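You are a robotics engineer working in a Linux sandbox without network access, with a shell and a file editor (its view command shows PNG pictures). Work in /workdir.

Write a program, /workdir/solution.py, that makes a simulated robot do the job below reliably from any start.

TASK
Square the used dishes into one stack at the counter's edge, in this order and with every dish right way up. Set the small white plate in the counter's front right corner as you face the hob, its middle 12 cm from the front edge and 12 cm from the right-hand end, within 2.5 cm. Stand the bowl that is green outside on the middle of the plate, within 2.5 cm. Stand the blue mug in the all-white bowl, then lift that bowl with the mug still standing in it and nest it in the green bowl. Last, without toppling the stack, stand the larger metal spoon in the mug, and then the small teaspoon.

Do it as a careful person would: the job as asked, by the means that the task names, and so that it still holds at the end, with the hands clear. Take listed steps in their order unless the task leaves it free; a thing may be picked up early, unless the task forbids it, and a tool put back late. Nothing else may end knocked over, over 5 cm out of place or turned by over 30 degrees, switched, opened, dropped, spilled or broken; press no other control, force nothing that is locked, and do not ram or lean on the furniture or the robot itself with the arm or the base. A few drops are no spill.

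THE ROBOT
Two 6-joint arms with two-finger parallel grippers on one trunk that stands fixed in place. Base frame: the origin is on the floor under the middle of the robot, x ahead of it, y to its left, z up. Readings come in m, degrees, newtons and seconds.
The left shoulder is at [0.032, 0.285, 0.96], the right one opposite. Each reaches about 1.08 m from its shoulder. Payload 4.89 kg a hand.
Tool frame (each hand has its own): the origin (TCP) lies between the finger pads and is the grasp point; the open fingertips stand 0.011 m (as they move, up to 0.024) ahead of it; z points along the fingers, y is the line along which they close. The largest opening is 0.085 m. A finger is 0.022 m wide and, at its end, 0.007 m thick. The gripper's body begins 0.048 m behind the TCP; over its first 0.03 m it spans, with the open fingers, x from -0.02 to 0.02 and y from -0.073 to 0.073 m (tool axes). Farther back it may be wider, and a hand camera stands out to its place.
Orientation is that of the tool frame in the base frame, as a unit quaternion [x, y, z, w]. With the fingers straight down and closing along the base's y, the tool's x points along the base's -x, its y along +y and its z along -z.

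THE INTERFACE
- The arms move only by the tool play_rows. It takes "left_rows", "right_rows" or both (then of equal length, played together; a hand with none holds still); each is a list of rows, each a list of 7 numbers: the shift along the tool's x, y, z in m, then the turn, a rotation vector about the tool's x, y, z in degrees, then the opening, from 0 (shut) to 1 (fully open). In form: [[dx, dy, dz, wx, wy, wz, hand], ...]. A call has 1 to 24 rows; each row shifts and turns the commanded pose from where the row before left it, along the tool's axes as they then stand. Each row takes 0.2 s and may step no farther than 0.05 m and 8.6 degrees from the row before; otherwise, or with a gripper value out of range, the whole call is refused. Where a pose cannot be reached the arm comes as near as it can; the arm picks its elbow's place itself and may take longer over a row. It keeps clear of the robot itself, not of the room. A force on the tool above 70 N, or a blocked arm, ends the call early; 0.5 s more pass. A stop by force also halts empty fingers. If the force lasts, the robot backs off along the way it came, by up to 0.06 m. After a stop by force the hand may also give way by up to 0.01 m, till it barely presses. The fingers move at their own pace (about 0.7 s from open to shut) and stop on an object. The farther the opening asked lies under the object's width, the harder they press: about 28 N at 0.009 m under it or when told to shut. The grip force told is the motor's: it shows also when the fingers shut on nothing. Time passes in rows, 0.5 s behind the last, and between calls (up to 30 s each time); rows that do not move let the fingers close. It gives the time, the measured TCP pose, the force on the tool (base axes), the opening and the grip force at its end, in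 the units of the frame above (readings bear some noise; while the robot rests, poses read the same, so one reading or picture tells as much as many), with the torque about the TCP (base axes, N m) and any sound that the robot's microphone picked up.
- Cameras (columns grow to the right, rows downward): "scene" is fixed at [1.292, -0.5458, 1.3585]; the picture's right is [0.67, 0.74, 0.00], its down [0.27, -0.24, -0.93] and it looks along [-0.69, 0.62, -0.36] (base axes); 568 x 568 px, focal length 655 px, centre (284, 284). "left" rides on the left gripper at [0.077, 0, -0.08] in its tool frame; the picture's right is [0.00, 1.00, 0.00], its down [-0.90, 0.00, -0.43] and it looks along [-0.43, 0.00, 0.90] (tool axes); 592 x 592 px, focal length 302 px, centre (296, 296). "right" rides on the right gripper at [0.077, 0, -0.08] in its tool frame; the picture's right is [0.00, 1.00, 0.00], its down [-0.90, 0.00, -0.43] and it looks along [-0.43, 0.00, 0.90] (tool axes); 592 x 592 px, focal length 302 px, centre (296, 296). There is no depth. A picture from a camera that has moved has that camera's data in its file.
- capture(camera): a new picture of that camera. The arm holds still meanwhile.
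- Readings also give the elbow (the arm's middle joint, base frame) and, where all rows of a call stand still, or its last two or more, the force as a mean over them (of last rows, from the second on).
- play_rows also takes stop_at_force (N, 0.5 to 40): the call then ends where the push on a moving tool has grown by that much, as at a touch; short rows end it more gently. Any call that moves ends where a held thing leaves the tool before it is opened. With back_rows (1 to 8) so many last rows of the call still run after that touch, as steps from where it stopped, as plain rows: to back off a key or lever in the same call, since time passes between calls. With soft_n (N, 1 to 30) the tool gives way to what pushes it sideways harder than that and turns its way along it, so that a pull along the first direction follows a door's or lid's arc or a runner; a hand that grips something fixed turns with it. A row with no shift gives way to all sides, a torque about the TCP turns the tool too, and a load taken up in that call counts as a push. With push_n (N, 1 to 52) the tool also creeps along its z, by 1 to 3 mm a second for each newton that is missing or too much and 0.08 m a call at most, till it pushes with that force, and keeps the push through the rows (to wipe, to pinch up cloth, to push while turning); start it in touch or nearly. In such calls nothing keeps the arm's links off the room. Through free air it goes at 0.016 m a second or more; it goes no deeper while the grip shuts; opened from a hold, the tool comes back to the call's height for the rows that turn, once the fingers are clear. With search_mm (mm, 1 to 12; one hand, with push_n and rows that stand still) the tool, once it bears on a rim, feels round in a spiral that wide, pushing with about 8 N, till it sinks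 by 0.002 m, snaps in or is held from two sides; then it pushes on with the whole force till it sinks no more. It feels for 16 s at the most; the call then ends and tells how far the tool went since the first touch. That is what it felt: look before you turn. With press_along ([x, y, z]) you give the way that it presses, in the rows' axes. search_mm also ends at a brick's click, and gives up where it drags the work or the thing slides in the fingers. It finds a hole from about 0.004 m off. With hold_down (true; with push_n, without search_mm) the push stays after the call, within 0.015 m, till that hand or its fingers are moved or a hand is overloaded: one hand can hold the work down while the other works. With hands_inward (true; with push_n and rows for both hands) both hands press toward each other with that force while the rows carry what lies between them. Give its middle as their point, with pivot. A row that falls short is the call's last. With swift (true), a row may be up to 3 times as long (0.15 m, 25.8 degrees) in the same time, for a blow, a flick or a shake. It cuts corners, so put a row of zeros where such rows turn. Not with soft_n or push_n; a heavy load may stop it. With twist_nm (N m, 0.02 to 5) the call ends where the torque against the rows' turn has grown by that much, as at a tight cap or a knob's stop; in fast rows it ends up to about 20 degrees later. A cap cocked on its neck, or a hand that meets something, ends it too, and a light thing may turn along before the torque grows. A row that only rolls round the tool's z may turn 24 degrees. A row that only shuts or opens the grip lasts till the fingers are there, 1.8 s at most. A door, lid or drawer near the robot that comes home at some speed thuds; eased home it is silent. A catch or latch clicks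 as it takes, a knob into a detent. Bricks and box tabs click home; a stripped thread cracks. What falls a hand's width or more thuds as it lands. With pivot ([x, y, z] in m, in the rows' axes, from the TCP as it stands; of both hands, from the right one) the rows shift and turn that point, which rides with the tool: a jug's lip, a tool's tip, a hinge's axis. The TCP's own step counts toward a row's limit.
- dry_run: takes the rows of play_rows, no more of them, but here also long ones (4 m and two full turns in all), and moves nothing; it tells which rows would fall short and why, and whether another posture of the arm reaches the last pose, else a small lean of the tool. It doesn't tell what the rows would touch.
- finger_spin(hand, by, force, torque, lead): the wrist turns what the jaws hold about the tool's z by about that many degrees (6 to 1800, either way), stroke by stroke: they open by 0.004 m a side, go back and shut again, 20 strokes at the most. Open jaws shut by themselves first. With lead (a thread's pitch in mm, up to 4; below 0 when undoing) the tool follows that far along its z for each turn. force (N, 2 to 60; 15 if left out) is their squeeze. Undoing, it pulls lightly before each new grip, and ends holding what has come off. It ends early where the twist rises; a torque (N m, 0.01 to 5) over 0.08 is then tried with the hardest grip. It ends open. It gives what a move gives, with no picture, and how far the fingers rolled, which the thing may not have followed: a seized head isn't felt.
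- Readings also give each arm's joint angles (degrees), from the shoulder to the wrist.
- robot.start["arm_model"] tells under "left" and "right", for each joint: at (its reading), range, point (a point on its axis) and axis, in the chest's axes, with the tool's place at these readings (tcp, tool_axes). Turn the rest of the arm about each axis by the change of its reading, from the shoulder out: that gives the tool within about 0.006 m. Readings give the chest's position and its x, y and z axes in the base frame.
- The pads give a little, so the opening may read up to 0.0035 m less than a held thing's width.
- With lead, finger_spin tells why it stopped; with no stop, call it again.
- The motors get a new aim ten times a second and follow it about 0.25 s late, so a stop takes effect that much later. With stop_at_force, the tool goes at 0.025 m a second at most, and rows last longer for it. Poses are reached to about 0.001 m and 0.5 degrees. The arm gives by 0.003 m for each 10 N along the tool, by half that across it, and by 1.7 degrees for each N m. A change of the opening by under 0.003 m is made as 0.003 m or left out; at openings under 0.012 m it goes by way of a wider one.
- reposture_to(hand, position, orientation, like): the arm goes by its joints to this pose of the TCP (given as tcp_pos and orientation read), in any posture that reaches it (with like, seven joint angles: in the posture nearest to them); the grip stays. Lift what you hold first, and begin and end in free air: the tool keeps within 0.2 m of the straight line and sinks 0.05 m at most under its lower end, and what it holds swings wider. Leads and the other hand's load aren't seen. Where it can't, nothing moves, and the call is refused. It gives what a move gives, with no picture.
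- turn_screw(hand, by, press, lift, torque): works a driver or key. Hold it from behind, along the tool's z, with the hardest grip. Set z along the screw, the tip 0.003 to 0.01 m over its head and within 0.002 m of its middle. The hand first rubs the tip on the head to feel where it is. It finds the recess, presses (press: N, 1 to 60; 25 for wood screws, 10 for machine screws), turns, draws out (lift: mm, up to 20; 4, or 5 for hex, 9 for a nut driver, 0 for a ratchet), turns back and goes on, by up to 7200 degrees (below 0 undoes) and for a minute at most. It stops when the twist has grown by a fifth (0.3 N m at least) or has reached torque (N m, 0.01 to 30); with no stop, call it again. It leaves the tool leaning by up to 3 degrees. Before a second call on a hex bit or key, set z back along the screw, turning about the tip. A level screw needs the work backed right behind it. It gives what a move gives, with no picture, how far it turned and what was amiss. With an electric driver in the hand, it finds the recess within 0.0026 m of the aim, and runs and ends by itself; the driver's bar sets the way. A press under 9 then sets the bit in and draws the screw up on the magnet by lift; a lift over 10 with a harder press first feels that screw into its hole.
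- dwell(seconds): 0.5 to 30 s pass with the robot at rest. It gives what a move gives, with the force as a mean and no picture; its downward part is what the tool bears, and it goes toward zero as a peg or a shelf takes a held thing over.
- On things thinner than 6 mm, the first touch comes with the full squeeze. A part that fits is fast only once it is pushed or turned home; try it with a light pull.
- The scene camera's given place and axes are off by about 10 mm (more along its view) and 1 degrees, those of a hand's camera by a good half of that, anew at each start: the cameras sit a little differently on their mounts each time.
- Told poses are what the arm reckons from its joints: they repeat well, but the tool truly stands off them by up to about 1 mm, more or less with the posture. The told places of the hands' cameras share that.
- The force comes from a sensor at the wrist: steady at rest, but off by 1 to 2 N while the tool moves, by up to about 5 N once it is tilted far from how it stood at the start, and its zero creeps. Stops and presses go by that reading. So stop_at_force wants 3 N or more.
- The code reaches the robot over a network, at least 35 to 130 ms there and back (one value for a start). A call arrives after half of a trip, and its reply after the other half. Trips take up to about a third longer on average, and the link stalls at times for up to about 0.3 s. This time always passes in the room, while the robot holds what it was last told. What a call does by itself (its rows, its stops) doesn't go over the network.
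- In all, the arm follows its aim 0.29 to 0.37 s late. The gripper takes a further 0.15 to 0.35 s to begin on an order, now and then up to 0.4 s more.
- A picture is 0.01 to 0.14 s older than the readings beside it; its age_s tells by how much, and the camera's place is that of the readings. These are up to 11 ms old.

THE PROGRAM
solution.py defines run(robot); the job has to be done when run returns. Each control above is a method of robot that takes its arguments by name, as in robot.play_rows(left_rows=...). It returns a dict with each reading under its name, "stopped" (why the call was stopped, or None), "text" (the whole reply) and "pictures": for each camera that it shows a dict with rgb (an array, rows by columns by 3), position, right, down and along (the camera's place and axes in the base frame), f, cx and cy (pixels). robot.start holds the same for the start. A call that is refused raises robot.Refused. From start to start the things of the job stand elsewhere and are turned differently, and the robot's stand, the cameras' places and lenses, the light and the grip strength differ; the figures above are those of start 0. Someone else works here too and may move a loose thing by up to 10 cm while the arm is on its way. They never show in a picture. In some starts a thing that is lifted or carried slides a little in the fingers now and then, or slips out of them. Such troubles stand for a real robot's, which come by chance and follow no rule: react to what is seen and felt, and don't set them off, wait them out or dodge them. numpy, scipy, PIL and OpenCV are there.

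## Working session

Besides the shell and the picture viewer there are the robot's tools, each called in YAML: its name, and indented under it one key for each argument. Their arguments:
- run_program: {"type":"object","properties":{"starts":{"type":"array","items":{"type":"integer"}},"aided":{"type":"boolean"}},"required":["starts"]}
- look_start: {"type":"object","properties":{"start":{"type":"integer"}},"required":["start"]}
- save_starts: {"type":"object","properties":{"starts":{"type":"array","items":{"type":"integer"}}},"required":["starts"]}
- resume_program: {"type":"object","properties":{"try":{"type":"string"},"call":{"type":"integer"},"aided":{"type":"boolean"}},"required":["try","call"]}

Start 0 reads:
time: 0.0
left_tcp_pos: [0.427, 0.2063, 1.2385]
left_orientation: [0.0, 1.0, 0.0, 0.0]
left_wrist_force: [0.0, 0.0, 0.0]
left_torque: [0.0, 0.0, 0.0]
left_grip_width: 0.0853
left_gripper_force: 0.0
left_joint angles: [11.8, -10.2, 0.0, 85.1, 74.9, 90.0, 11.8]
left_elbow: [-0.0149, 0.4291, 1.3779]
right_tcp_pos: [0.3782, -0.0882, 1.2433]
right_orientation: [0.0, 1.0, -0.001, -0.001]
right_wrist_force: [0.0, 0.0, 0.0]
right_torque: [0.0, 0.0, 0.0]
right_grip_width: 0.0853
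right_gripper_force: 0.1
right_joint angles: [29.3, -5.2, 0.0, 80.1, 74.8, 90.0, 29.3]
right_elbow: [0.0231, -0.4331, 1.3831]
chest position: [0.0, -0.0002, 0.9601]
chest axes: [[1.0, -0.0002, 0.0], [0.0002, 1.0, 0.0], [0.0, 0.0, 1.0]]
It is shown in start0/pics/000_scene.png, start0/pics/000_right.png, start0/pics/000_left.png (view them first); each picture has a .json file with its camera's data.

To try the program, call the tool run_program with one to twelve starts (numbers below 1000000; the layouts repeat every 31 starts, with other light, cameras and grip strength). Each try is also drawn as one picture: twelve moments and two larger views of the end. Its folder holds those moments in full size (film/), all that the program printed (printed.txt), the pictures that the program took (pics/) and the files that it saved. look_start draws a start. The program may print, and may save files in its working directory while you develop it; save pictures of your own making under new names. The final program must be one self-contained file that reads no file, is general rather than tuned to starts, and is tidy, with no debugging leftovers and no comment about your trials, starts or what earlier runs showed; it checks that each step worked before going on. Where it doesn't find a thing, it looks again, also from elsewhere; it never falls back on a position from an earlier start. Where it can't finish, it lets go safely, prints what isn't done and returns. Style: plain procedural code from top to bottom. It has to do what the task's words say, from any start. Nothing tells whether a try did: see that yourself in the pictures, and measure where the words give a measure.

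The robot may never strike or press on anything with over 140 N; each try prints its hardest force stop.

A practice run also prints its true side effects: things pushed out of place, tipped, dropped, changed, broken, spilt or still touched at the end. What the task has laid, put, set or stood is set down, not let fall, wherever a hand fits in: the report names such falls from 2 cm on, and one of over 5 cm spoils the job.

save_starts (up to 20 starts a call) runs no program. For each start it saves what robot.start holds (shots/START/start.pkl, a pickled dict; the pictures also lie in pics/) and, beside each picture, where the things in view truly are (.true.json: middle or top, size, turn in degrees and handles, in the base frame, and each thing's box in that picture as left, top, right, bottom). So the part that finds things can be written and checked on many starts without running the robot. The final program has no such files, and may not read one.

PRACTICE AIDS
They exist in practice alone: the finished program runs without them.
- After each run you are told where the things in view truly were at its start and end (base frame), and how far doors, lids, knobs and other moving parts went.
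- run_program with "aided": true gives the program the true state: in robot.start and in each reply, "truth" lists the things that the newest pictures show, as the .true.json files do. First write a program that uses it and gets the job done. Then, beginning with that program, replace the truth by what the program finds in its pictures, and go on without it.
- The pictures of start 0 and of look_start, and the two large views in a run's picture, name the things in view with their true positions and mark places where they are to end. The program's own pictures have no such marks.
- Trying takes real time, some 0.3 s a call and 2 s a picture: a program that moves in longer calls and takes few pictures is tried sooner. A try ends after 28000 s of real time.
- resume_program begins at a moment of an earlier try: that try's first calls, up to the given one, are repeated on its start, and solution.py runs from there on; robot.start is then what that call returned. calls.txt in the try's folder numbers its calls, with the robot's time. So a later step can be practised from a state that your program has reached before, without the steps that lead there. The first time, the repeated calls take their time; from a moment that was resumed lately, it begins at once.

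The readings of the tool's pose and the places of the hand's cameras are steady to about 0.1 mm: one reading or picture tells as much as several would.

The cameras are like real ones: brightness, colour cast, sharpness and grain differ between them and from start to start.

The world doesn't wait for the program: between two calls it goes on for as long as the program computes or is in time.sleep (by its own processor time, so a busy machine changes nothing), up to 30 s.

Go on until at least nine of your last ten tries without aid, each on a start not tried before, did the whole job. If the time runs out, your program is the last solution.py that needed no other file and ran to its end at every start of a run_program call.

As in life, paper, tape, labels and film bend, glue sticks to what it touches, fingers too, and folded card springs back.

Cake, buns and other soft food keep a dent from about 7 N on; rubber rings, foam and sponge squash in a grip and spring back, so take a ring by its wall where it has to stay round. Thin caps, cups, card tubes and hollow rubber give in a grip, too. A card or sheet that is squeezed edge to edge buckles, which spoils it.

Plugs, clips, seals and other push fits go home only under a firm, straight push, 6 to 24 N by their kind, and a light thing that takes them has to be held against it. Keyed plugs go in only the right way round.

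```bash
cd /workdir; ls -laR . | head -60; cat start0/pics/*.json; nproc; free -g; python3 -c "import numpy, scipy, cv2, PIL, sys; print(sys.version, numpy.__version__, scipy.__version__, cv2.__version__, PIL.__version__)"; pip list 2>/dev/null
```

```text
.:
total 16
drwxr-xr-x  4 agent agent 4096 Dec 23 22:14 .
drwxr-xr-x 22 root  root  4096 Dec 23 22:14 ..
drwxr-xr-x  2 agent agent 4096 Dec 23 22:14 pics
drwxr-xr-x  3 agent agent 4096 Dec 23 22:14 start0

./pics:
total 8
drwxr-xr-x 2 agent agent 4096 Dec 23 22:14 .
drwxr-xr-x 4 agent agent 4096 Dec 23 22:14 ..

./start0:
total 12
drwxr-xr-x 3 agent agent 4096 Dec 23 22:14 .
drwxr-xr-x 4 agent agent 4096 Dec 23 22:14 ..
drwxr-xr-x 2 agent agent 4096 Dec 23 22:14 pics

./start0/pics:
total 1552
drwxr-xr-x 2 agent agent   4096 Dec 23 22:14 .
drwxr-xr-x 3 agent agent   4096 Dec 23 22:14 ..
-rw-r--r-- 1 agent agent    196 Jan  1  1970 000_left.json
-rw-r--r-- 1 agent agent 487859 Jan  1  1970 000_left.png
-rw-r--r-- 1 agent agent    195 Jan  1  1970 000_right.json
-rw-r--r-- 1 agent agent 569161 Jan  1  1970 000_right.png
-rw-r--r-- 1 agent agent    196 Jan  1  1970 000_scene.json
-rw-r--r-- 1 agent agent 507200 Jan  1  1970 000_scene.png
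{"position": [0.3496, 0.2062, 1.3191], "right": [0.0025, 1.0, 0.0004], "down": [0.9025, -0.0024, 0.4307], "along": [0.4307, -0.0007, -0.9025], "f": 301.9, "cx": 296.0, "cy": 296.0, "age_s": 0.106}{"position": [0.3014, -0.088, 1.3237], "right": [0.0027, 1.0, -0.001], "down": [0.9031, -0.002, 0.4295], "along": [0.4295, -0.0021, -0.9031], "f": 301.9, "cx": 296.0, "cy": 296.0, "age_s": 0.109}{"position": [1.292, -0.5458, 1.3585], "right": [0.6682, 0.744, 0.0], "down": [0.2703, -0.2427, -0.9317], "along": [-0.6932, 0.6225, -0.3633], "f": 654.8, "cx": 284.0, "cy": 284.0, "age_s": 0.121}2
               total        used        free      shared  buff/cache   available
Mem:               3           0           3           0           0           3
Swap:              0           0           0
3.13.15 (main, Aug  5 2026, 12:25:43) [GCC 15.3.0] 2.3.5 1.16.1 4.12.0 12.3.0
```

View /workdir/start0/pics/000_scene.png

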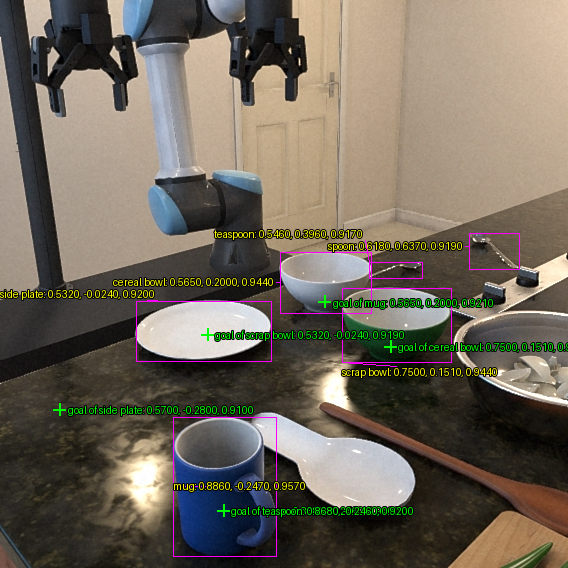

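View /workdir/start0/pics/000_right.png

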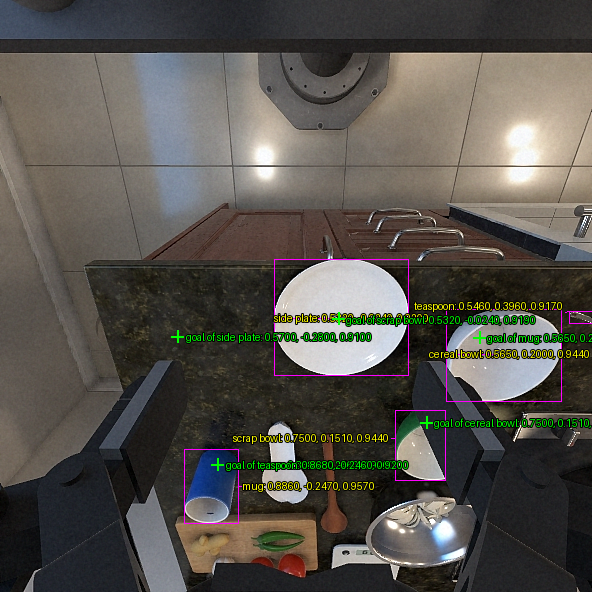

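View /workdir/start0/pics/000_left.png

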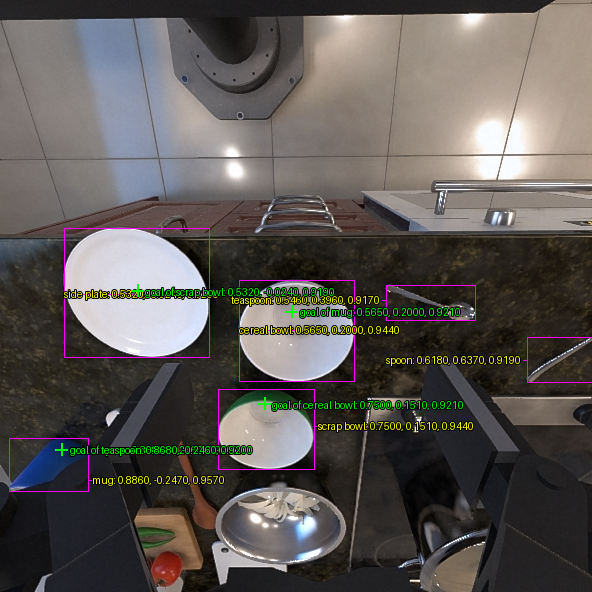

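save_starts:
  starts: [0,1,2,3,4,5,6,7,8,9,10,11,12,13,14,15,16,17,18,19]

```text
shots/0: start.pkl, pics/000_scene.true.json, pics/000_right.true.json, pics/000_left.true.json
shots/1: start.pkl, pics/000_scene.true.json, pics/000_right.true.json, pics/000_left.true.json
shots/2: start.pkl, pics/000_scene.true.json, pics/000_right.true.json, pics/000_left.true.json
shots/3: start.pkl, pics/000_scene.true.json, pics/000_right.true.json, pics/000_left.true.json
shots/4: start.pkl, pics/000_scene.true.json, pics/000_right.true.json, pics/000_left.true.json
shots/5: start.pkl, pics/000_scene.true.json, pics/000_right.true.json, pics/000_left.true.json
shots/6: start.pkl, pics/000_scene.true.json, pics/000_right.true.json, pics/000_left.true.json
shots/7: start.pkl, pics/000_scene.true.json, pics/000_right.true.json, pics/000_left.true.json
shots/8: start.pkl, pics/000_scene.true.json, pics/000_right.true.json, pics/000_left.true.json
shots/9: start.pkl, pics/000_scene.true.json, pics/000_right.true.json, pics/000_left.true.json
shots/10: start.pkl, pics/000_scene.true.json, pics/000_right.true.json, pics/000_left.true.json
shots/11: start.pkl, pics/000_scene.true.json, pics/000_right.true.json, pics/000_left.true.json
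shots/12: start.pkl, pics/000_scene.true.json, pics/000_right.true.json, pics/000_left.true.json
shots/13: start.pkl, pics/000_scene.true.json, pics/000_right.true.json, pics/000_left.true.json
shots/14: start.pkl, pics/000_scene.true.json, pics/000_right.true.json, pics/000_left.true.json
shots/15: start.pkl, pics/000_scene.true.json, pics/000_right.true.json, pics/000_left.true.json
shots/16: start.pkl, pics/000_scene.true.json, pics/000_right.true.json, pics/000_left.true.json
shots/17: start.pkl, pics/000_scene.true.json, pics/000_right.true.json, pics/000_left.true.json
shots/18: start.pkl, pics/000_scene.true.json, pics/000_right.true.json, pics/000_left.true.json
shots/19: start.pkl, pics/000_scene.true.json, pics/000_right.true.json, pics/000_left.true.json
```

```bash
cd /workdir; ls shots shots/0 shots/0/pics; cat shots/0/pics/*.true.json; python3 -c "
import pickle
s=pickle.load(open('shots/0/start.pkl','rb'))
for k,v in s.items():
    if k!='pictures': print(k, ':', v)
for k,v in s['pictures'].items(): print(k,{a:(b if a!='rgb' else b.shape) for a,b in v.items()})
"
```

```text
shots:
0
1
10
11
12
13
14
15
16
17
18
19
2
3
4
5
6
7
8
9

shots/0:
pics
start.pkl

shots/0/pics:
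000_left.json
000_left.png
000_left.true.json
000_right.json
000_right.png
000_right.true.json
000_scene.json
000_scene.png
000_scene.true.json
{"time_s": 0.0, "things": [{"name": "side plate", "centre": [0.532, -0.024, 0.92], "size": [0.2, 0.197, 0.02], "yaw": -172.0, "tilt": 0, "foot_top_z": [0.91, 0.93], "box": [64, 228, 209, 357]}, {"name": "counter front strip", "top": [0.585, 0.7, 0.91], "size": [2.1, 0.256], "yaw": -90.0}, {"name": "scrap bowl", "centre": [0.75, 0.151, 0.944], "size": [0.15, 0.148, 0.068], "yaw": 101.0, "tilt": 0, "foot_top_z": [0.91, 0.978], "box": [218, 389, 314, 469]}, {"name": "mug", "centre": [0.886, -0.247, 0.957], "size": [0.116, 0.078, 0.095], "yaw": -3.0, "tilt": 0, "foot_top_z": [0.91, 1.005], "handles": [[0.939, -0.25, 0.965]], "box": [9, 438, 88, 491]}, {"name": "cereal bowl", "centre": [0.565, 0.2, 0.944], "size": [0.15, 0.148, 0.068], "yaw": -90.0, "tilt": 0, "foot_top_z": [0.91, 0.978], "box": [239, 280, 354, 381]}, {"name": "spoon", "centre": [0.618, 0.637, 0.919], "size": [0.189, 0.039, 0.018], "yaw": 148.0, "tilt": 0, "foot_top_z": [0.91, 0.928], "handles": [[0.641, 0.623, 0.918]], "box": [527, 337, 592, 382]}, {"name": "teaspoon", "centre": [0.546, 0.396, 0.917], "size": [0.14, 0.029, 0.014], "yaw": 72.0, "tilt": 0, "foot_top_z": [0.91, 0.924], "handles": [[0.54, 0.377, 0.917]], "box": [386, 285, 475, 320]}]}{"time_s": 0.0, "things": [{"name": "side plate", "centre": [0.532, -0.024, 0.92], "size": [0.2, 0.197, 0.02], "yaw": -172.0, "tilt": 0, "foot_top_z": [0.91, 0.93], "box": [274, 259, 408, 375]}, {"name": "counter front strip", "top": [0.585, 0.7, 0.91], "size": [2.1, 0.256], "yaw": -90.0}, {"name": "scrap bowl", "centre": [0.75, 0.151, 0.944], "size": [0.15, 0.148, 0.068], "yaw": 101.0, "tilt": 0, "foot_top_z": [0.91, 0.978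], "box": [395, 410, 445, 480]}, {"name": "mug", "centre": [0.886, -0.247, 0.957], "size": [0.116, 0.078, 0.095], "yaw": -3.0, "tilt": 0, "foot_top_z": [0.91, 1.005], "handles": [[0.939, -0.25, 0.965]], "box": [184, 449, 238, 523]}, {"name": "cereal bowl", "centre": [0.565, 0.2, 0.944], "size": [0.15, 0.148, 0.068], "yaw": -90.0, "tilt": 0, "foot_top_z": [0.91, 0.978], "box": [446, 309, 561, 401]}, {"name": "spoon", "centre": [0.618, 0.637, 0.919], "size": [0.189, 0.039, 0.018], "yaw": 148.0, "tilt": 0, "foot_top_z": [0.91, 0.928], "handles": [[0.641, 0.623, 0.918]]}, {"name": "teaspoon", "centre": [0.546, 0.396, 0.917], "size": [0.14, 0.029, 0.014], "yaw": 72.0, "tilt": 0, "foot_top_z": [0.91, 0.924], "handles": [[0.54, 0.377, 0.917]], "box": [569, 311, 592, 323]}]}{"time_s": 0.0, "things": [{"name": "side plate", "centre": [0.532, -0.024, 0.92], "size": [0.2, 0.197, 0.02], "yaw": -172.0, "tilt": 0, "foot_top_z": [0.91, 0.93], "box": [136, 301, 271, 361]}, {"name": "counter front strip", "top": [0.585, 0.7, 0.91], "size": [2.1, 0.256], "yaw": -90.0}, {"name": "scrap bowl", "centre": [0.75, 0.151, 0.944], "size": [0.15, 0.148, 0.068], "yaw": 101.0, "tilt": 0, "foot_top_z": [0.91, 0.978], "box": [342, 288, 451, 362]}, {"name": "mug", "centre": [0.886, -0.247, 0.957], "size": [0.116, 0.078, 0.095], "yaw": -3.0, "tilt": 0, "foot_top_z": [0.91, 1.005], "handles": [[0.939, -0.25, 0.965]], "box": [173, 417, 276, 556]}, {"name": "cereal bowl", "centre": [0.565, 0.2, 0.944], "size": [0.15, 0.148, 0.068], "yaw": -90.0, "tilt": 0, "foot_top_z": [0.91, 0.978], "box": [280, 252, 371, 313]}, {"name": "spoon", "centre": [0.618, 0.637, 0.919], "size": [0.189, 0.039, 0.018], "yaw": 148.0, "tilt": 0, "foot_top_z": [0.91, 0.928], "handles": [[0.641, 0.623, 0.918]], "box": [469, 233, 519,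 269]}, {"name": "teaspoon", "centre": [0.546, 0.396, 0.917], "size": [0.14, 0.029, 0.014], "yaw": 72.0, "tilt": 0, "foot_top_z": [0.91, 0.924], "handles": [[0.54, 0.377, 0.917]], "box": [369, 262, 422, 278]}]}stopped : None
text : time: 0.0
left_tcp_pos: [0.427, 0.2063, 1.2385]
left_orientation: [0.0, 1.0, 0.0, 0.0]
left_wrist_force: [0.0, 0.0, 0.0]
left_torque: [0.0, 0.0, 0.0]
left_grip_width: 0.0853
left_gripper_force: 0.0
left_joint angles: [11.8, -10.2, 0.0, 85.1, 74.9, 90.0, 11.8]
left_elbow: [-0.0149, 0.4291, 1.3779]
right_tcp_pos: [0.3782, -0.0882, 1.2433]
right_orientation: [0.0, 1.0, -0.001, -0.001]
right_wrist_force: [0.0, 0.0, 0.0]
right_torque: [0.0, 0.0, 0.0]
right_grip_width: 0.0853
right_gripper_force: 0.1
right_joint angles: [29.3, -5.2, 0.0, 80.1, 74.8, 90.0, 29.3]
right_elbow: [0.0231, -0.4331, 1.3831]
chest position: [0.0, -0.0002, 0.9601]
chest axes: [[1.0, -0.0002, 0.0], [0.0002, 1.0, 0.0], [0.0, 0.0, 1.0]]
time : 0.0
left_tcp_pos : [0.427, 0.2063, 1.2385]
left_orientation : [0.0, 1.0, 0.0, 0.0]
left_wrist_force : [0.0, 0.0, 0.0]
left_torque : [0.0, 0.0, 0.0]
left_grip_width : 0.0853
left_gripper_force : 0.0
left_joint angles : [11.8, -10.2, 0.0, 85.1, 74.9, 90.0, 11.8]
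left_elbow : [-0.0149, 0.4291, 1.3779]
right_tcp_pos : [0.3782, -0.0882, 1.2433]
right_orientation : [0.0, 1.0, -0.001, -0.001]
right_wrist_force : [0.0, 0.0, 0.0]
right_torque : [0.0, 0.0, 0.0]
right_grip_width : 0.0853
right_gripper_force : 0.1
right_joint angles : [29.3, -5.2, 0.0, 80.1, 74.8, 90.0, 29.3]
right_elbow : [0.0231, -0.4331, 1.3831]
chest position : [0.0, -0.0002, 0.9601]
chest axes : [[1.0, -0.0002, 0.0], [0.0002, 1.0, 0.0], [0.0, 0.0, 1.0]]
arm_model : {'left': {'at': [11.79, -10.24, 0.0, 85.1, 74.88, 90.01, 11.79], 'range': [[-170.0, 170.0], [-95.0, 112.0], [0.0, 0.0], [2.0, 164.0], [-66.0, 273.0], [-170.0, 170.0], [-175.0, 175.0]], 'point': [[0.06, 0.42, 0.0], [0.0318, 0.2849, 0.0], [0.0318, 0.2849, 0.0], [-0.0154, 0.4286, 0.4182], [0.355, 0.3513, 0.5206], [0.3291, 0.227, 0.5206], [0.427, 0.2065, 0.4207]], 'axis': [[0.0, 0.0, -1.0], [0.2043, 0.9789, 0.0], [0.0, 0.0, 0.0], [0.2043, 0.9789, 0.0], [-0.2043, -0.9789, 0.0], [0.9789, -0.2043, 0.0004], [-0.0004, -0.0001, 1.0]], 'slides': [False, False, False, False, False, False, False], 'tcp': [0.427, 0.2065, 0.2786], 'tool_axes': [[-1.0, 0.0, -0.0004], [0.0, 1.0, 0.0001], [0.0004, 0.0001, -1.0]]}, 'right': {'at': [29.27, -5.18, 0.0, 80.08, 74.82, 90.02, 29.29], 'range': [[-170.0, 170.0], [-95.0, 112.0], [0.0, 0.0], [2.0, 164.0], [-66.0, 273.0], [-170.0, 170.0], [-175.0, 175.0]], 'point': [[0.06, -0.42, 0.0], [-0.0075, -0.2996, 0.0], [-0.0075, -0.2996, 0.0], [0.0231, -0.4327, 0.4233], [0.3532, -0.2476, 0.5254], [0.2911, -0.1369, 0.5254], [0.3783, -0.0881, 0.4253]], 'axis': [[0.0, 0.0, 1.0], [-0.4889, 0.8724, 0.0], [0.0, 0.0, 0.0], [-0.4889, 0.8724, 0.0], [0.4889, -0.8724, 0.0], [-0.8724, -0.4889, 0.0013], [-0.001, -0.001, -1.0]], 'slides': [False, False, False, False, False, False, False], 'tcp': [0.3782, -0.0882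, 0.2832], 'tool_axes': [[-1.0, 0.0004, 0.001], [0.0004, 1.0, -0.001], [-0.001, -0.001, -1.0]]}}
scene {'position': array([ 1.292 , -0.5458,  1.3585]), 'right': array([0.6682, 0.744 , 0.    ]), 'down': array([ 0.2703, -0.2427, -0.9317]), 'along': array([-0.6932,  0.6225, -0.3633]), 'f': 654.8, 'cx': 284.0, 'cy': 284.0, 'age_s': 0.121, 'rgb': (568, 568, 3)}
right {'position': array([ 0.3014, -0.088 ,  1.3237]), 'right': array([ 0.0027,  1.    , -0.001 ]), 'down': array([ 0.9031, -0.002 ,  0.4295]), 'along': array([ 0.4295, -0.0021, -0.9031]), 'f': 301.9, 'cx': 296.0, 'cy': 296.0, 'age_s': 0.109, 'rgb': (592, 592, 3)}
left {'position': array([0.3496, 0.2062, 1.3191]), 'right': array([2.5e-03, 1.0e+00, 4.0e-04]), 'down': array([ 0.9025, -0.0024,  0.4307]), 'along': array([ 4.307e-01, -7.000e-04, -9.025e-01]), 'f': 301.9, 'cx': 296.0, 'cy': 296.0, 'age_s': 0.106, 'rgb': (592, 592, 3)}
```

```bash
cd /workdir; cat > /tmp/lay.py <<'E'
import json,pickle,glob,numpy as np
from PIL import Image
for i in range(20):
    s=pickle.load(open(f'shots/{i}/start.pkl','rb'))
    T={}
    for c in ['scene','left','right']:
        for t in json.load(open(f'shots/{i}/pics/000_{c}.true.json'))['things']:
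            T[t['name']]=t
    print('---',i,'L',s['left_tcp_pos'],'R',s['right_tcp_pos'],'chest',s['chest position'], 'scene',s['pictures']['scene']['position'],s['pictures']['scene']['f'],s['pictures']['left']['f'],s['pictures']['right']['f'],s['pictures']['left']['rgb'].shape,s['pictures']['scene']['rgb'].shape)
    for n in sorted(T):
        t=T[n]; print('   ',n,t.get('centre',t.get('top')),t['size'],t['yaw'],t.get('tilt'),t.get('handles',''))
E
python3 /tmp/lay.py
```

```text
--- 0 L [0.427, 0.2063, 1.2385] R [0.3782, -0.0882, 1.2433] chest [0.0, -0.0002, 0.9601] scene [ 1.292  -0.5458  1.3585] 654.8 301.9 301.9 (592, 592, 3) (568, 568, 3)
    cereal bowl [0.565, 0.2, 0.944] [0.15, 0.148, 0.068] -90.0 0 
    counter front strip [0.585, 0.7, 0.91] [2.1, 0.256] -90.0 None 
    mug [0.886, -0.247, 0.957] [0.116, 0.078, 0.095] -3.0 0 [[0.939, -0.25, 0.965]]
    scrap bowl [0.75, 0.151, 0.944] [0.15, 0.148, 0.068] 101.0 0 
    side plate [0.532, -0.024, 0.92] [0.2, 0.197, 0.02] -172.0 0 
    spoon [0.618, 0.637, 0.919] [0.189, 0.039, 0.018] 148.0 0 [[0.641, 0.623, 0.918]]
    teaspoon [0.546, 0.396, 0.917] [0.14, 0.029, 0.014] 72.0 0 [[0.54, 0.377, 0.917]]
--- 1 L [0.464, 0.3143, 1.245] R [0.3799, -0.0814, 1.2667] chest [-0.0001, -0.0001, 0.9599] scene [ 1.0793 -0.7062  1.2778] 754.7 301.9 301.9 (592, 592, 3) (568, 568, 3)
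    cereal bowl [0.504, 0.157, 0.944] [0.15, 0.148, 0.068] 89.0 0 
    counter front strip [0.535, 0.75, 0.91] [2.1, 0.256] -90.0 None Traceback (most recent call last):
  File "/tmp/lay.py", line 11, in <module>
    t=T[n]; print('   ',n,t.get('centre',t.get('top')),t['size'],t['yaw'],t.get('tilt'),t.get('handles',''))
                                                       ~^^^^^^^^
KeyError: 'size'
```

```bash
cd /workdir; mkdir -p v; cat > /tmp/mont.py <<'E'
import pickle,numpy as np,cv2
for c in ['scene','left','right']:
  for k,(a,b) in enumerate([(0,9),(9,18)]):
    ims=[]
    for i in range(a,b):
        s=pickle.load(open(f'shots/{i}/start.pkl','rb'))
        im=cv2.resize(s['pictures'][c]['rgb'],(520,520),interpolation=cv2.INTER_AREA)[:,:,::-1].copy()
        cv2.putText(im,str(i),(5,25),0,0.9,(0,255,255),2)
        ims.append(im)
    cv2.imwrite(f'v/m_{c}_{k}.jpg',np.vstack([np.hstack(ims[j:j+3]) for j in (0,3,6)]))
E
python3 /tmp/mont.py
```

```text
(no output)
```

View /workdir/v/m_scene_0.jpg

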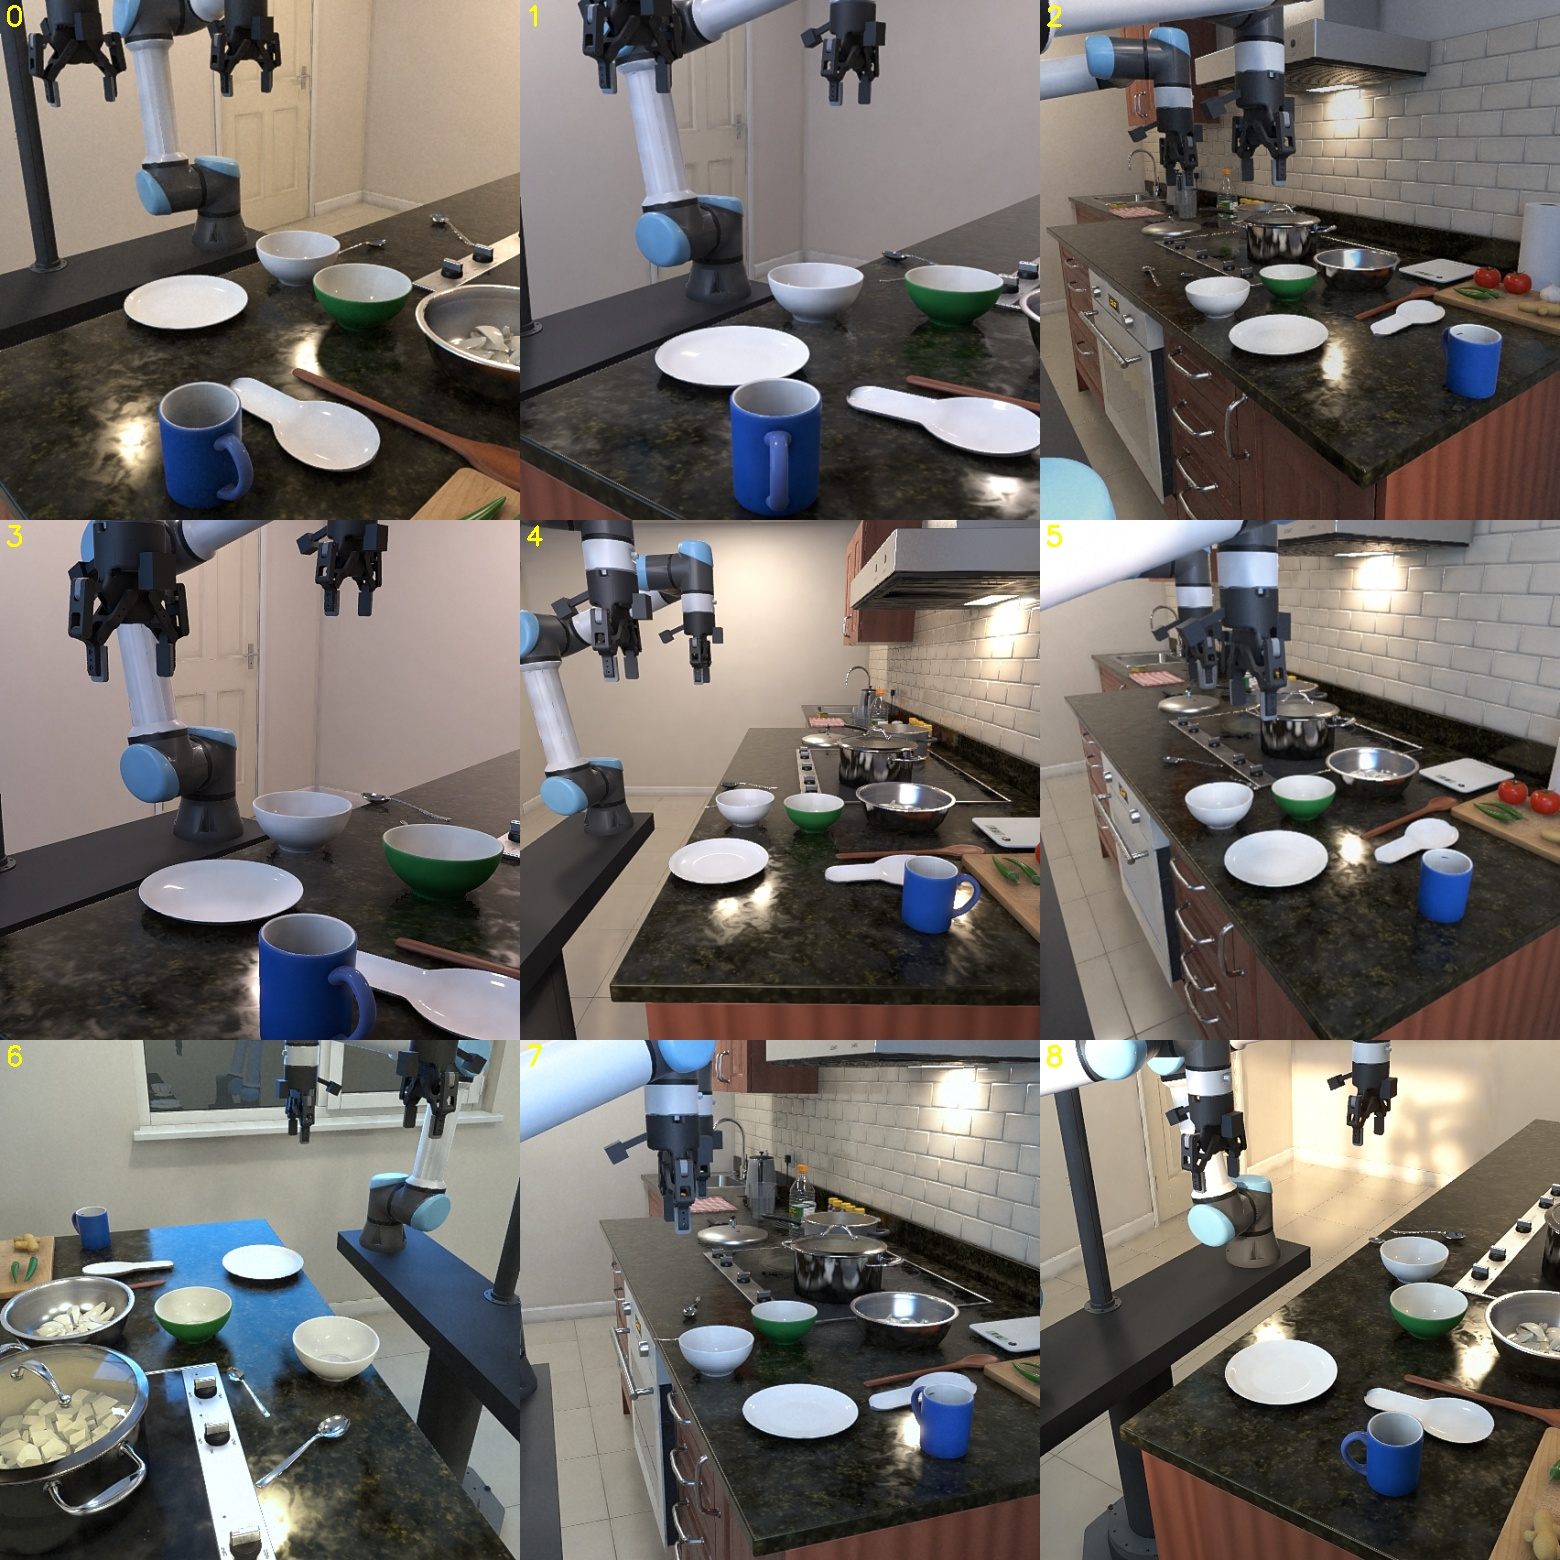

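View /workdir/v/m_right_0.jpg

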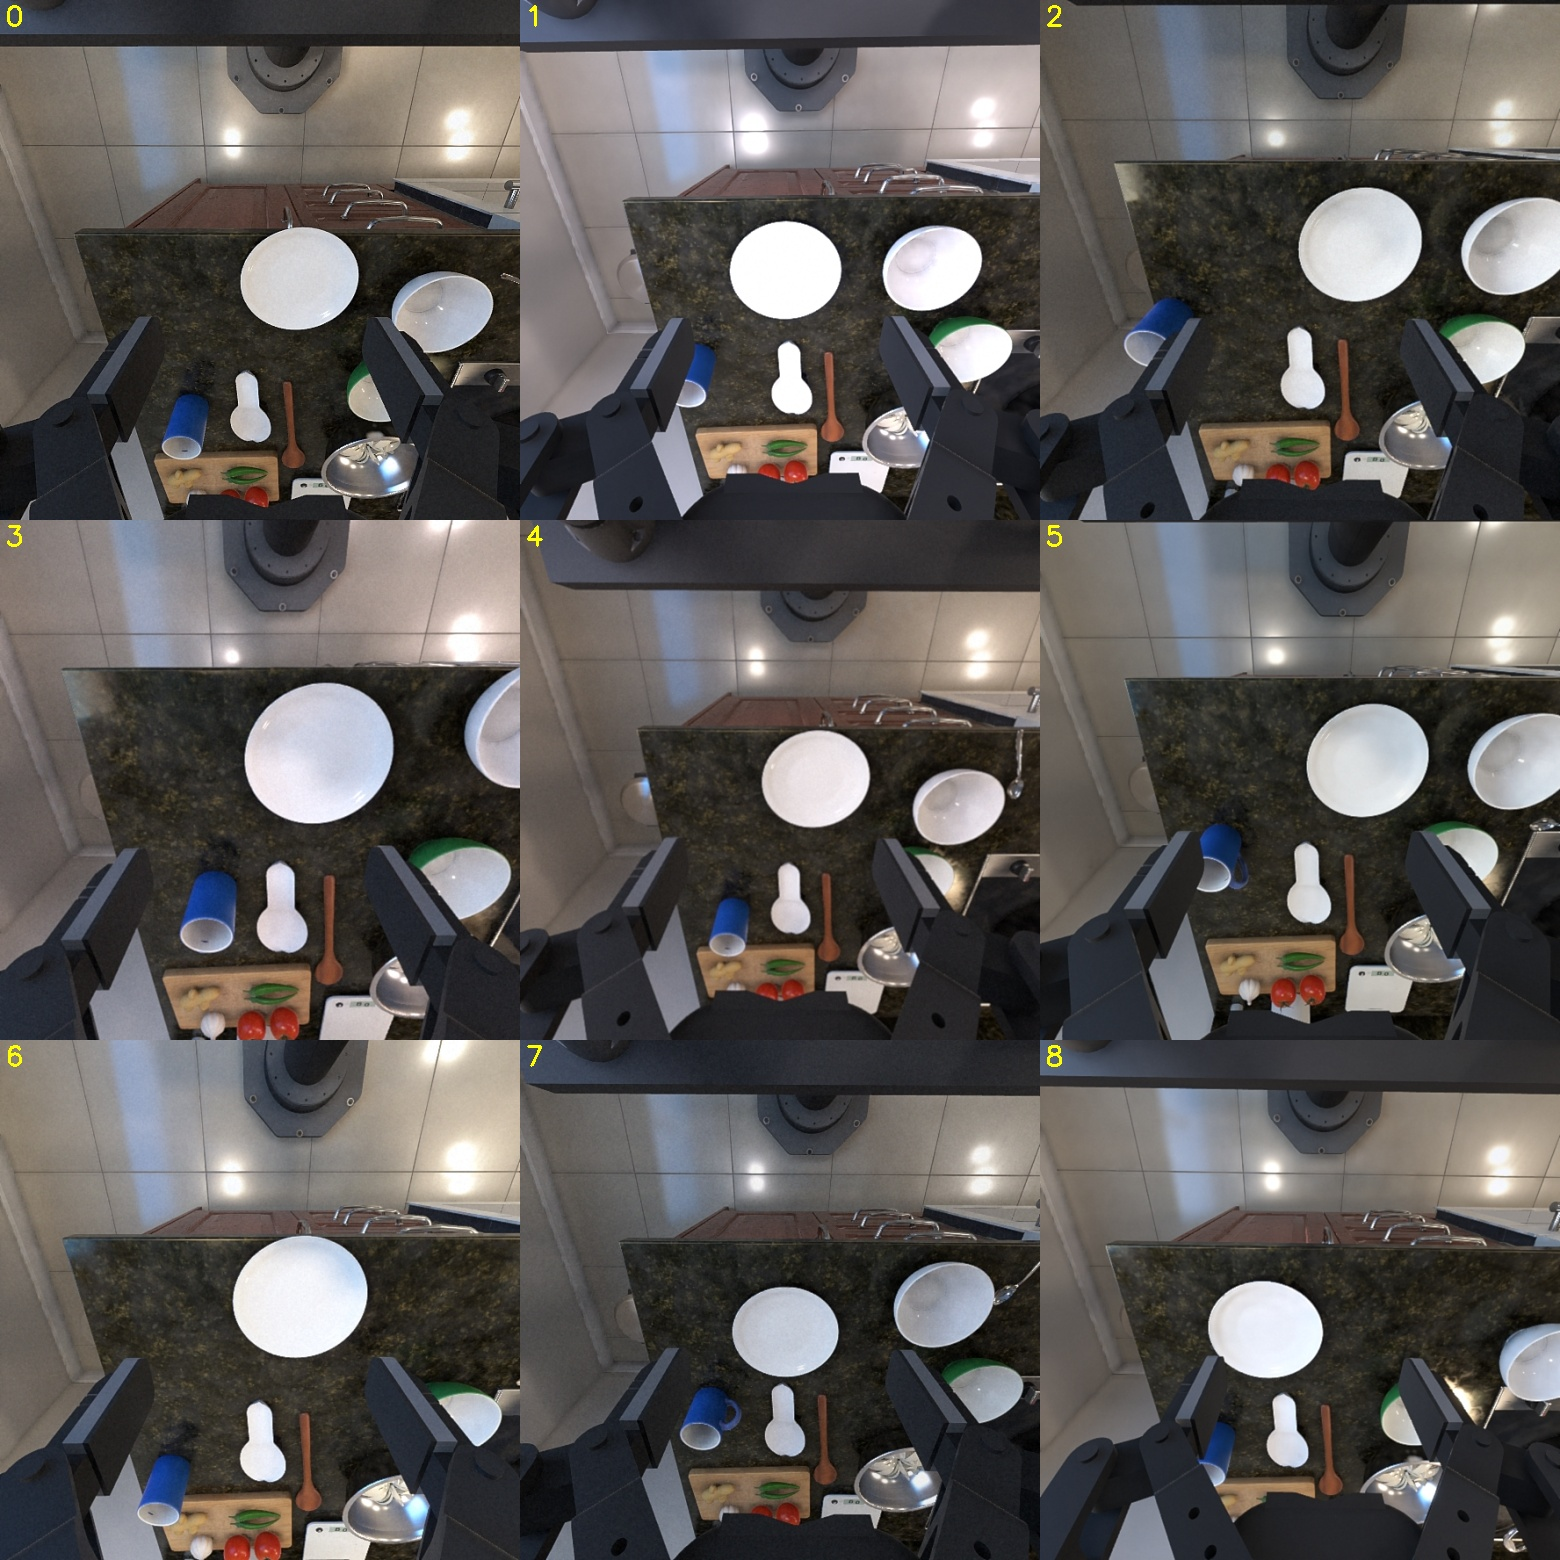

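```bash
cd /workdir; cat > /tmp/lay.py <<'E'
import json,pickle,glob,numpy as np,sys
from scipy.spatial.transform import Rotation as R
np.set_printoptions(precision=3,suppress=True,linewidth=200)
others=set()
for i in range(int(sys.argv[1]),int(sys.argv[2])):
    s=pickle.load(open(f'shots/{i}/start.pkl','rb'))
    T={}
    for c in ['scene','left','right']:
        for t in json.load(open(f'shots/{i}/pics/000_{c}.true.json'))['things']:
            T[t['name']]=t
    p=s['pictures']['right']; Rm=R.from_quat(s['right_orientation']).as_matrix()
    print('---',i,'chest',s['chest position'][2],np.round(s['chest axes'][0],2), 'sc',s['pictures']['scene']['position'],'f',s['pictures']['left']['f'],p['f'],p['rgb'].shape[:2],'cam',Rm.T@(p['position']-s['right_tcp_pos']),Rm.T@p['along'])
    o=''
    for n in ['counter front strip','side plate','scrap bowl','cereal bowl','mug','spoon','teaspoon']:
        if n in T:
            t=T[n]; c=t.get('centre',t.get('top')); o+=f" {n[:6]} {c[0]:.2f},{c[1]:.2f}/{t.get('yaw',0):.0f}"
            if n[0:3]=='cou': o+=f' z{c[2]}'
            if i and 'size' in t: others.add((n,tuple(t['size'])))
    print(o)
    for n in T:
        if n not in ['counter front strip','side plate','scrap bowl','cereal bowl','mug','spoon','teaspoon']: others.add((n,))
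print(others)
E
python3 /tmp/lay.py 0 20; cat shots/1/pics/000_scene.true.json
```

```text
--- 0 chest 0.9601 [ 1. -0.  0.] sc [ 1.292 -0.546  1.359] f 301.9 301.9 (592, 592) cam [ 0.077  0.    -0.08 ] [-0.431 -0.     0.902]
 counte 0.58,0.70/-90 z0.91 side p 0.53,-0.02/-172 scrap  0.75,0.15/101 cereal 0.56,0.20/-90 mug 0.89,-0.25/-3 spoon 0.62,0.64/148 teaspo 0.55,0.40/72
--- 1 chest 0.9599 [ 1. -0.  0.] sc [ 1.079 -0.706  1.278] f 301.9 301.9 (592, 592) cam [ 0.077  0.    -0.081] [-0.431  0.     0.903]
 counte 0.54,0.75/-90 z0.91 side p 0.53,-0.08/-7 scrap  0.68,0.27/-166 cereal 0.50,0.16/89 mug 0.76,-0.28/-51 spoon 0.50,0.55/178 teaspo 0.54,0.44/42
--- 2 chest 0.9598 [ 1. -0.  0.] sc [ 0.038 -0.799  1.302] f 301.9 301.9 (592, 592) cam [ 0.077 -0.    -0.08 ] [-0.43  -0.     0.903]
 counte 0.54,0.65/-90 z0.91 side p 0.54,-0.07/-90 scrap  0.72,0.15/-176 cereal 0.52,0.15/-90 mug 0.68,-0.40/73 spoon 0.50,0.54/82 teaspo 0.59,0.44/111
--- 3 chest 0.9599 [ 1. -0.  0.] sc [ 1.066 -0.62   1.26 ] f 301.9 301.9 (592, 592) cam [ 0.077  0.    -0.08 ] [-0.428  0.     0.904]
 counte 0.54,0.75/-90 z0.91 side p 0.52,-0.02/78 scrap  0.70,0.19/-90 cereal 0.46,0.21/80 mug 0.78,-0.19/-14 spoon 0.48,0.51/176 teaspo 0.57,0.39/-36
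--- 4 chest 0.9599 [1. 0. 0.] sc [ 0.634 -0.858  1.312] f 301.9 301.9 (592, 592) cam [ 0.077 -0.    -0.08 ] [-0.432  0.002  0.902]
 counte 0.54,0.70/-90 z0.91 side p 0.50,-0.07/-6 scrap  0.70,0.14/-90 cereal 0.53,0.18/-175 mug 0.88,-0.26/-9 spoon 0.51,0.48/178 teaspo 0.47,0.31/13
--- 5 chest 0.9597 [ 1. -0.  0.] sc [ 0.15  -0.774  1.426] f 301.9 301.9 (592, 592) cam [ 0.076 -0.    -0.08 ] [-0.431  0.001  0.902]
 counte 0.54,0.65/-90 z0.91 side p 0.54,-0.07/-90 scrap  0.70,0.09/-90 cereal 0.52,0.15/-90 mug 0.71,-0.32/46 spoon 0.59,0.54/141 teaspo 0.66,0.32/-84
--- 6 chest 0.9598 [1. 0. 0.] sc [0.844 1.056 1.497] f 301.9 301.9 (592, 592) cam [ 0.077  0.    -0.081] [-0.431 -0.     0.902]
 counte 0.58,0.65/-90 z0.91 side p 0.54,-0.11/-171 scrap  0.75,0.15/-103 cereal 0.53,0.33/-76 mug 0.96,-0.37/-44 spoon 0.64,0.52/-152 teaspo 0.69,0.36/-75
--- 7 chest 0.96 [ 1. -0.  0.] sc [ 0.183 -1.111  1.475] f 301.9 301.9 (592, 592) cam [ 0.077 -0.    -0.08 ] [-0.431  0.     0.902]
 counte 0.54,0.70/-90 z0.91 side p 0.57,-0.12/97 scrap  0.68,0.26/-174 cereal 0.49,0.14/164 mug 0.75,-0.26/103 spoon 0.53,0.53/-112 teaspo 0.45,0.30/-37
--- 8 chest 0.96 [ 1. -0.  0.] sc [ 1.157 -0.981  1.652] f 301.9 301.9 (592, 592) cam [ 0.077  0.    -0.08 ] [-0.432 -0.001  0.902]
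 counte 0.54,0.70/-90 z0.91 side p 0.55,-0.15/173 scrap  0.70,0.14/-90 cereal 0.58,0.33/84 mug 0.82,-0.28/-149 spoon 0.51,0.56/12 teaspo 0.47,0.45/178
--- 9 chest 0.96 [ 1. -0.  0.] sc [ 1.147 -0.69   1.318] f 301.9 301.9 (592, 592) cam [ 0.077  0.    -0.08 ] [-0.432 -0.001  0.902]
 counte 0.48,0.75/-90 z0.91 side p 0.44,-0.02/92 scrap  0.65,0.19/-90 cereal 0.47,0.19/14 mug 0.88,-0.26/-76 spoon 0.43,0.65/44 teaspo 0.40,0.43/-20
--- 10 chest 0.9598 [ 1. -0.  0.] sc [ 0.95  -0.791  1.492] f 301.9 301.9 (592, 592) cam [ 0.08   0.    -0.079] [-0.43  -0.     0.903]
 counte 0.54,0.70/-90 z0.91 side p 0.56,-0.10/3 scrap  0.70,0.14/-90 cereal 0.52,0.20/-90 mug 0.85,-0.33/-35 spoon 0.58,0.65/-27 teaspo 0.52,0.44/131
--- 11 chest 0.9599 [1. 0. 0.] sc [ 0.247 -0.803  1.414] f 301.9 301.9 (592, 592) cam [ 0.077 -0.    -0.081] [-0.43   0.     0.903]
 counte 0.54,0.65/-90 z0.91 side p 0.51,-0.17/86 scrap  0.70,0.09/-90 cereal 0.49,0.11/19 mug 0.70,-0.32/-101 spoon 0.57,0.55/-138 teaspo 0.51,0.31/80
--- 12 chest 0.96 [ 1. -0.  0.] sc [ 1.053 -0.701  1.301] f 301.9 301.9 (592, 592) cam [ 0.077  0.    -0.081] [-0.43   0.001  0.903]
 counte 0.54,0.75/-90 z0.91 side p 0.51,-0.06/-6 scrap  0.70,0.25/-108 cereal 0.49,0.18/-90 mug 0.80,-0.25/-46 spoon 0.51,0.57/-131 teaspo 0.54,0.39/-90
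--- 13 chest 0.96 [ 1. -0.  0.] sc [ 1.199 -0.728  1.318] f 301.9 301.9 (592, 592) cam [ 0.077 -0.    -0.081] [-0.43   0.001  0.903]
 counte 0.54,0.70/-90 z0.91 side p 0.56,-0.14/-175 scrap  0.70,0.14/-90 cereal 0.49,0.15/-36 mug 0.84,-0.36/-159 spoon 0.55,0.53/49 teaspo 0.47,0.37/158
--- 14 chest 0.96 [ 1. -0.  0.] sc [ 0.613 -0.84   1.305] f 301.9 301.9 (592, 592) cam [ 0.077 -0.    -0.08 ] [-0.429  0.001  0.903]
 counte 0.58,0.75/-90 z0.91 side p 0.53,-0.00/95 scrap  0.77,0.26/92 cereal 0.52,0.21/-78 mug 0.76,-0.29/-86 spoon 0.56,0.65/138 teaspo 0.50,0.49/166
--- 15 chest 0.9599 [1. 0. 0.] sc [ 1.129 -0.507  1.391] f 301.9 301.9 (592, 592) cam [ 0.077  0.    -0.081] [-0.43   0.001  0.903]
 counte 0.54,0.70/-90 z0.91 side p 0.52,-0.05/2 scrap  0.69,0.21/-3 cereal 0.52,0.20/-90 mug 0.70,-0.23/178 spoon 0.54,0.60/-116 teaspo 0.51,0.34/9
--- 16 chest 0.9601 [ 1. -0.  0.] sc [0.883 0.965 1.476] f 301.9 301.9 (592, 592) cam [ 0.077  0.    -0.08 ] [-0.43   0.001  0.903]
 side p 0.50,-0.10/79 scrap  0.69,0.18/-94 cereal 0.52,0.20/-90 mug 0.72,-0.23/164 spoon 0.63,0.50/-67 teaspo 0.52,0.31/5
--- 17 chest 0.96 [ 1. -0.  0.] sc [ 0.675 -0.891  1.31 ] f 301.9 301.9 (592, 592) cam [ 0.077  0.    -0.081] [-0.429 -0.     0.903]
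 counte 0.54,0.70/-90 z0.91 side p 0.53,-0.06/97 scrap  0.69,0.17/90 cereal 0.52,0.20/-90 mug 0.91,-0.29/-17 spoon 0.46,0.48/-84 teaspo 0.65,0.46/88
--- 18 chest 0.9601 [ 1. -0.  0.] sc [0.845 1.029 1.487] f 301.9 301.9 (592, 592) cam [ 0.077  0.    -0.081] [-0.43  -0.     0.903]
 counte 0.54,0.70/-90 z0.91 side p 0.54,-0.02/-90 scrap  0.70,0.14/-90 cereal 0.52,0.20/-90 mug 0.84,-0.33/-39 spoon 0.57,0.50/36 teaspo 0.41,0.46/92
--- 19 chest 0.9601 [ 1. -0.  0.] sc [ 0.54  -0.803  1.506] f 301.9 301.9 (592, 592) cam [ 0.077  0.001 -0.08 ] [-0.43  -0.002  0.903]
 counte 0.54,0.70/-90 z0.91 side p 0.54,-0.02/-90 scrap  0.70,0.14/-90 cereal 0.52,0.20/-90 mug 0.73,-0.33/176 spoon 0.45,0.58/-83 teaspo 0.66,0.52/78
{('teaspoon', (0.14, 0.029, 0.014)), ('mug', (0.116, 0.078, 0.095)), ('front right knob',), ('back right knob',), ('scrap bowl', (0.15, 0.148, 0.068)), ('counter front strip', (2.1, 0.256)), ('spoon rest',), ('side plate', (0.2, 0.197, 0.02)), ('spoon', (0.189, 0.039, 0.018)), ('cereal bowl', (0.15, 0.148, 0.068))}
{"time_s": 0.0, "things": [{"name": "side plate", "centre": [0.533, -0.076, 0.92], "size": [0.2, 0.197, 0.02], "yaw": -7.0, "tilt": 0, "foot_top_z": [0.91, 0.93], "box": [148, 356, 316, 424]}, {"name": "counter front strip", "top": [0.535, 0.75, 0.91], "size": [2.1, 0.256], "yaw": -90.0}, {"name": "scrap bowl", "centre": [0.684, 0.271, 0.944], "size": [0.15, 0.148, 0.068], "yaw": -166.0, "tilt": 0, "foot_top_z": [0.91, 0.978], "box": [420, 290, 529, 358]}, {"name": "mug", "centre": [0.762, -0.284, 0.957], "size": [0.116, 0.078, 0.095], "yaw": -51.0, "tilt": 0, "foot_top_z": [0.91, 1.005], "handles": [[0.796, -0.325, 0.965]], "box": [230, 413, 330, 564]}, {"name": "cereal bowl", "centre": [0.504, 0.157, 0.944], "size": [0.15, 0.148, 0.068], "yaw": 89.0, "tilt":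 0, "foot_top_z": [0.91, 0.978], "box": [271, 287, 375, 353]}, {"name": "spoon", "centre": [0.503, 0.548, 0.919], "size": [0.189, 0.039, 0.018], "yaw": 178.0, "tilt": 0, "foot_top_z": [0.91, 0.928], "handles": [[0.529, 0.547, 0.918]], "box": [395, 274, 461, 290]}, {"name": "teaspoon", "centre": [0.542, 0.437, 0.917], "size": [0.14, 0.029, 0.014], "yaw": 42.0, "tilt": 0, "foot_top_z": [0.91, 0.924], "handles": [[0.528, 0.424, 0.917]], "box": [392, 303, 420, 308]}, {"name": "front right knob", "centre": [0.71, 0.45, 0.93], "handles": [[0.71, 0.45, 0.939]], "moves": "turns", "axis": [0.0, 0.0, 1.0], "pivot": [0.71, 0.45, 0.919], "now": 0.0, "shut_open": [0.0, 240.0], "box": [522, 299, 545, 321]}]}
```

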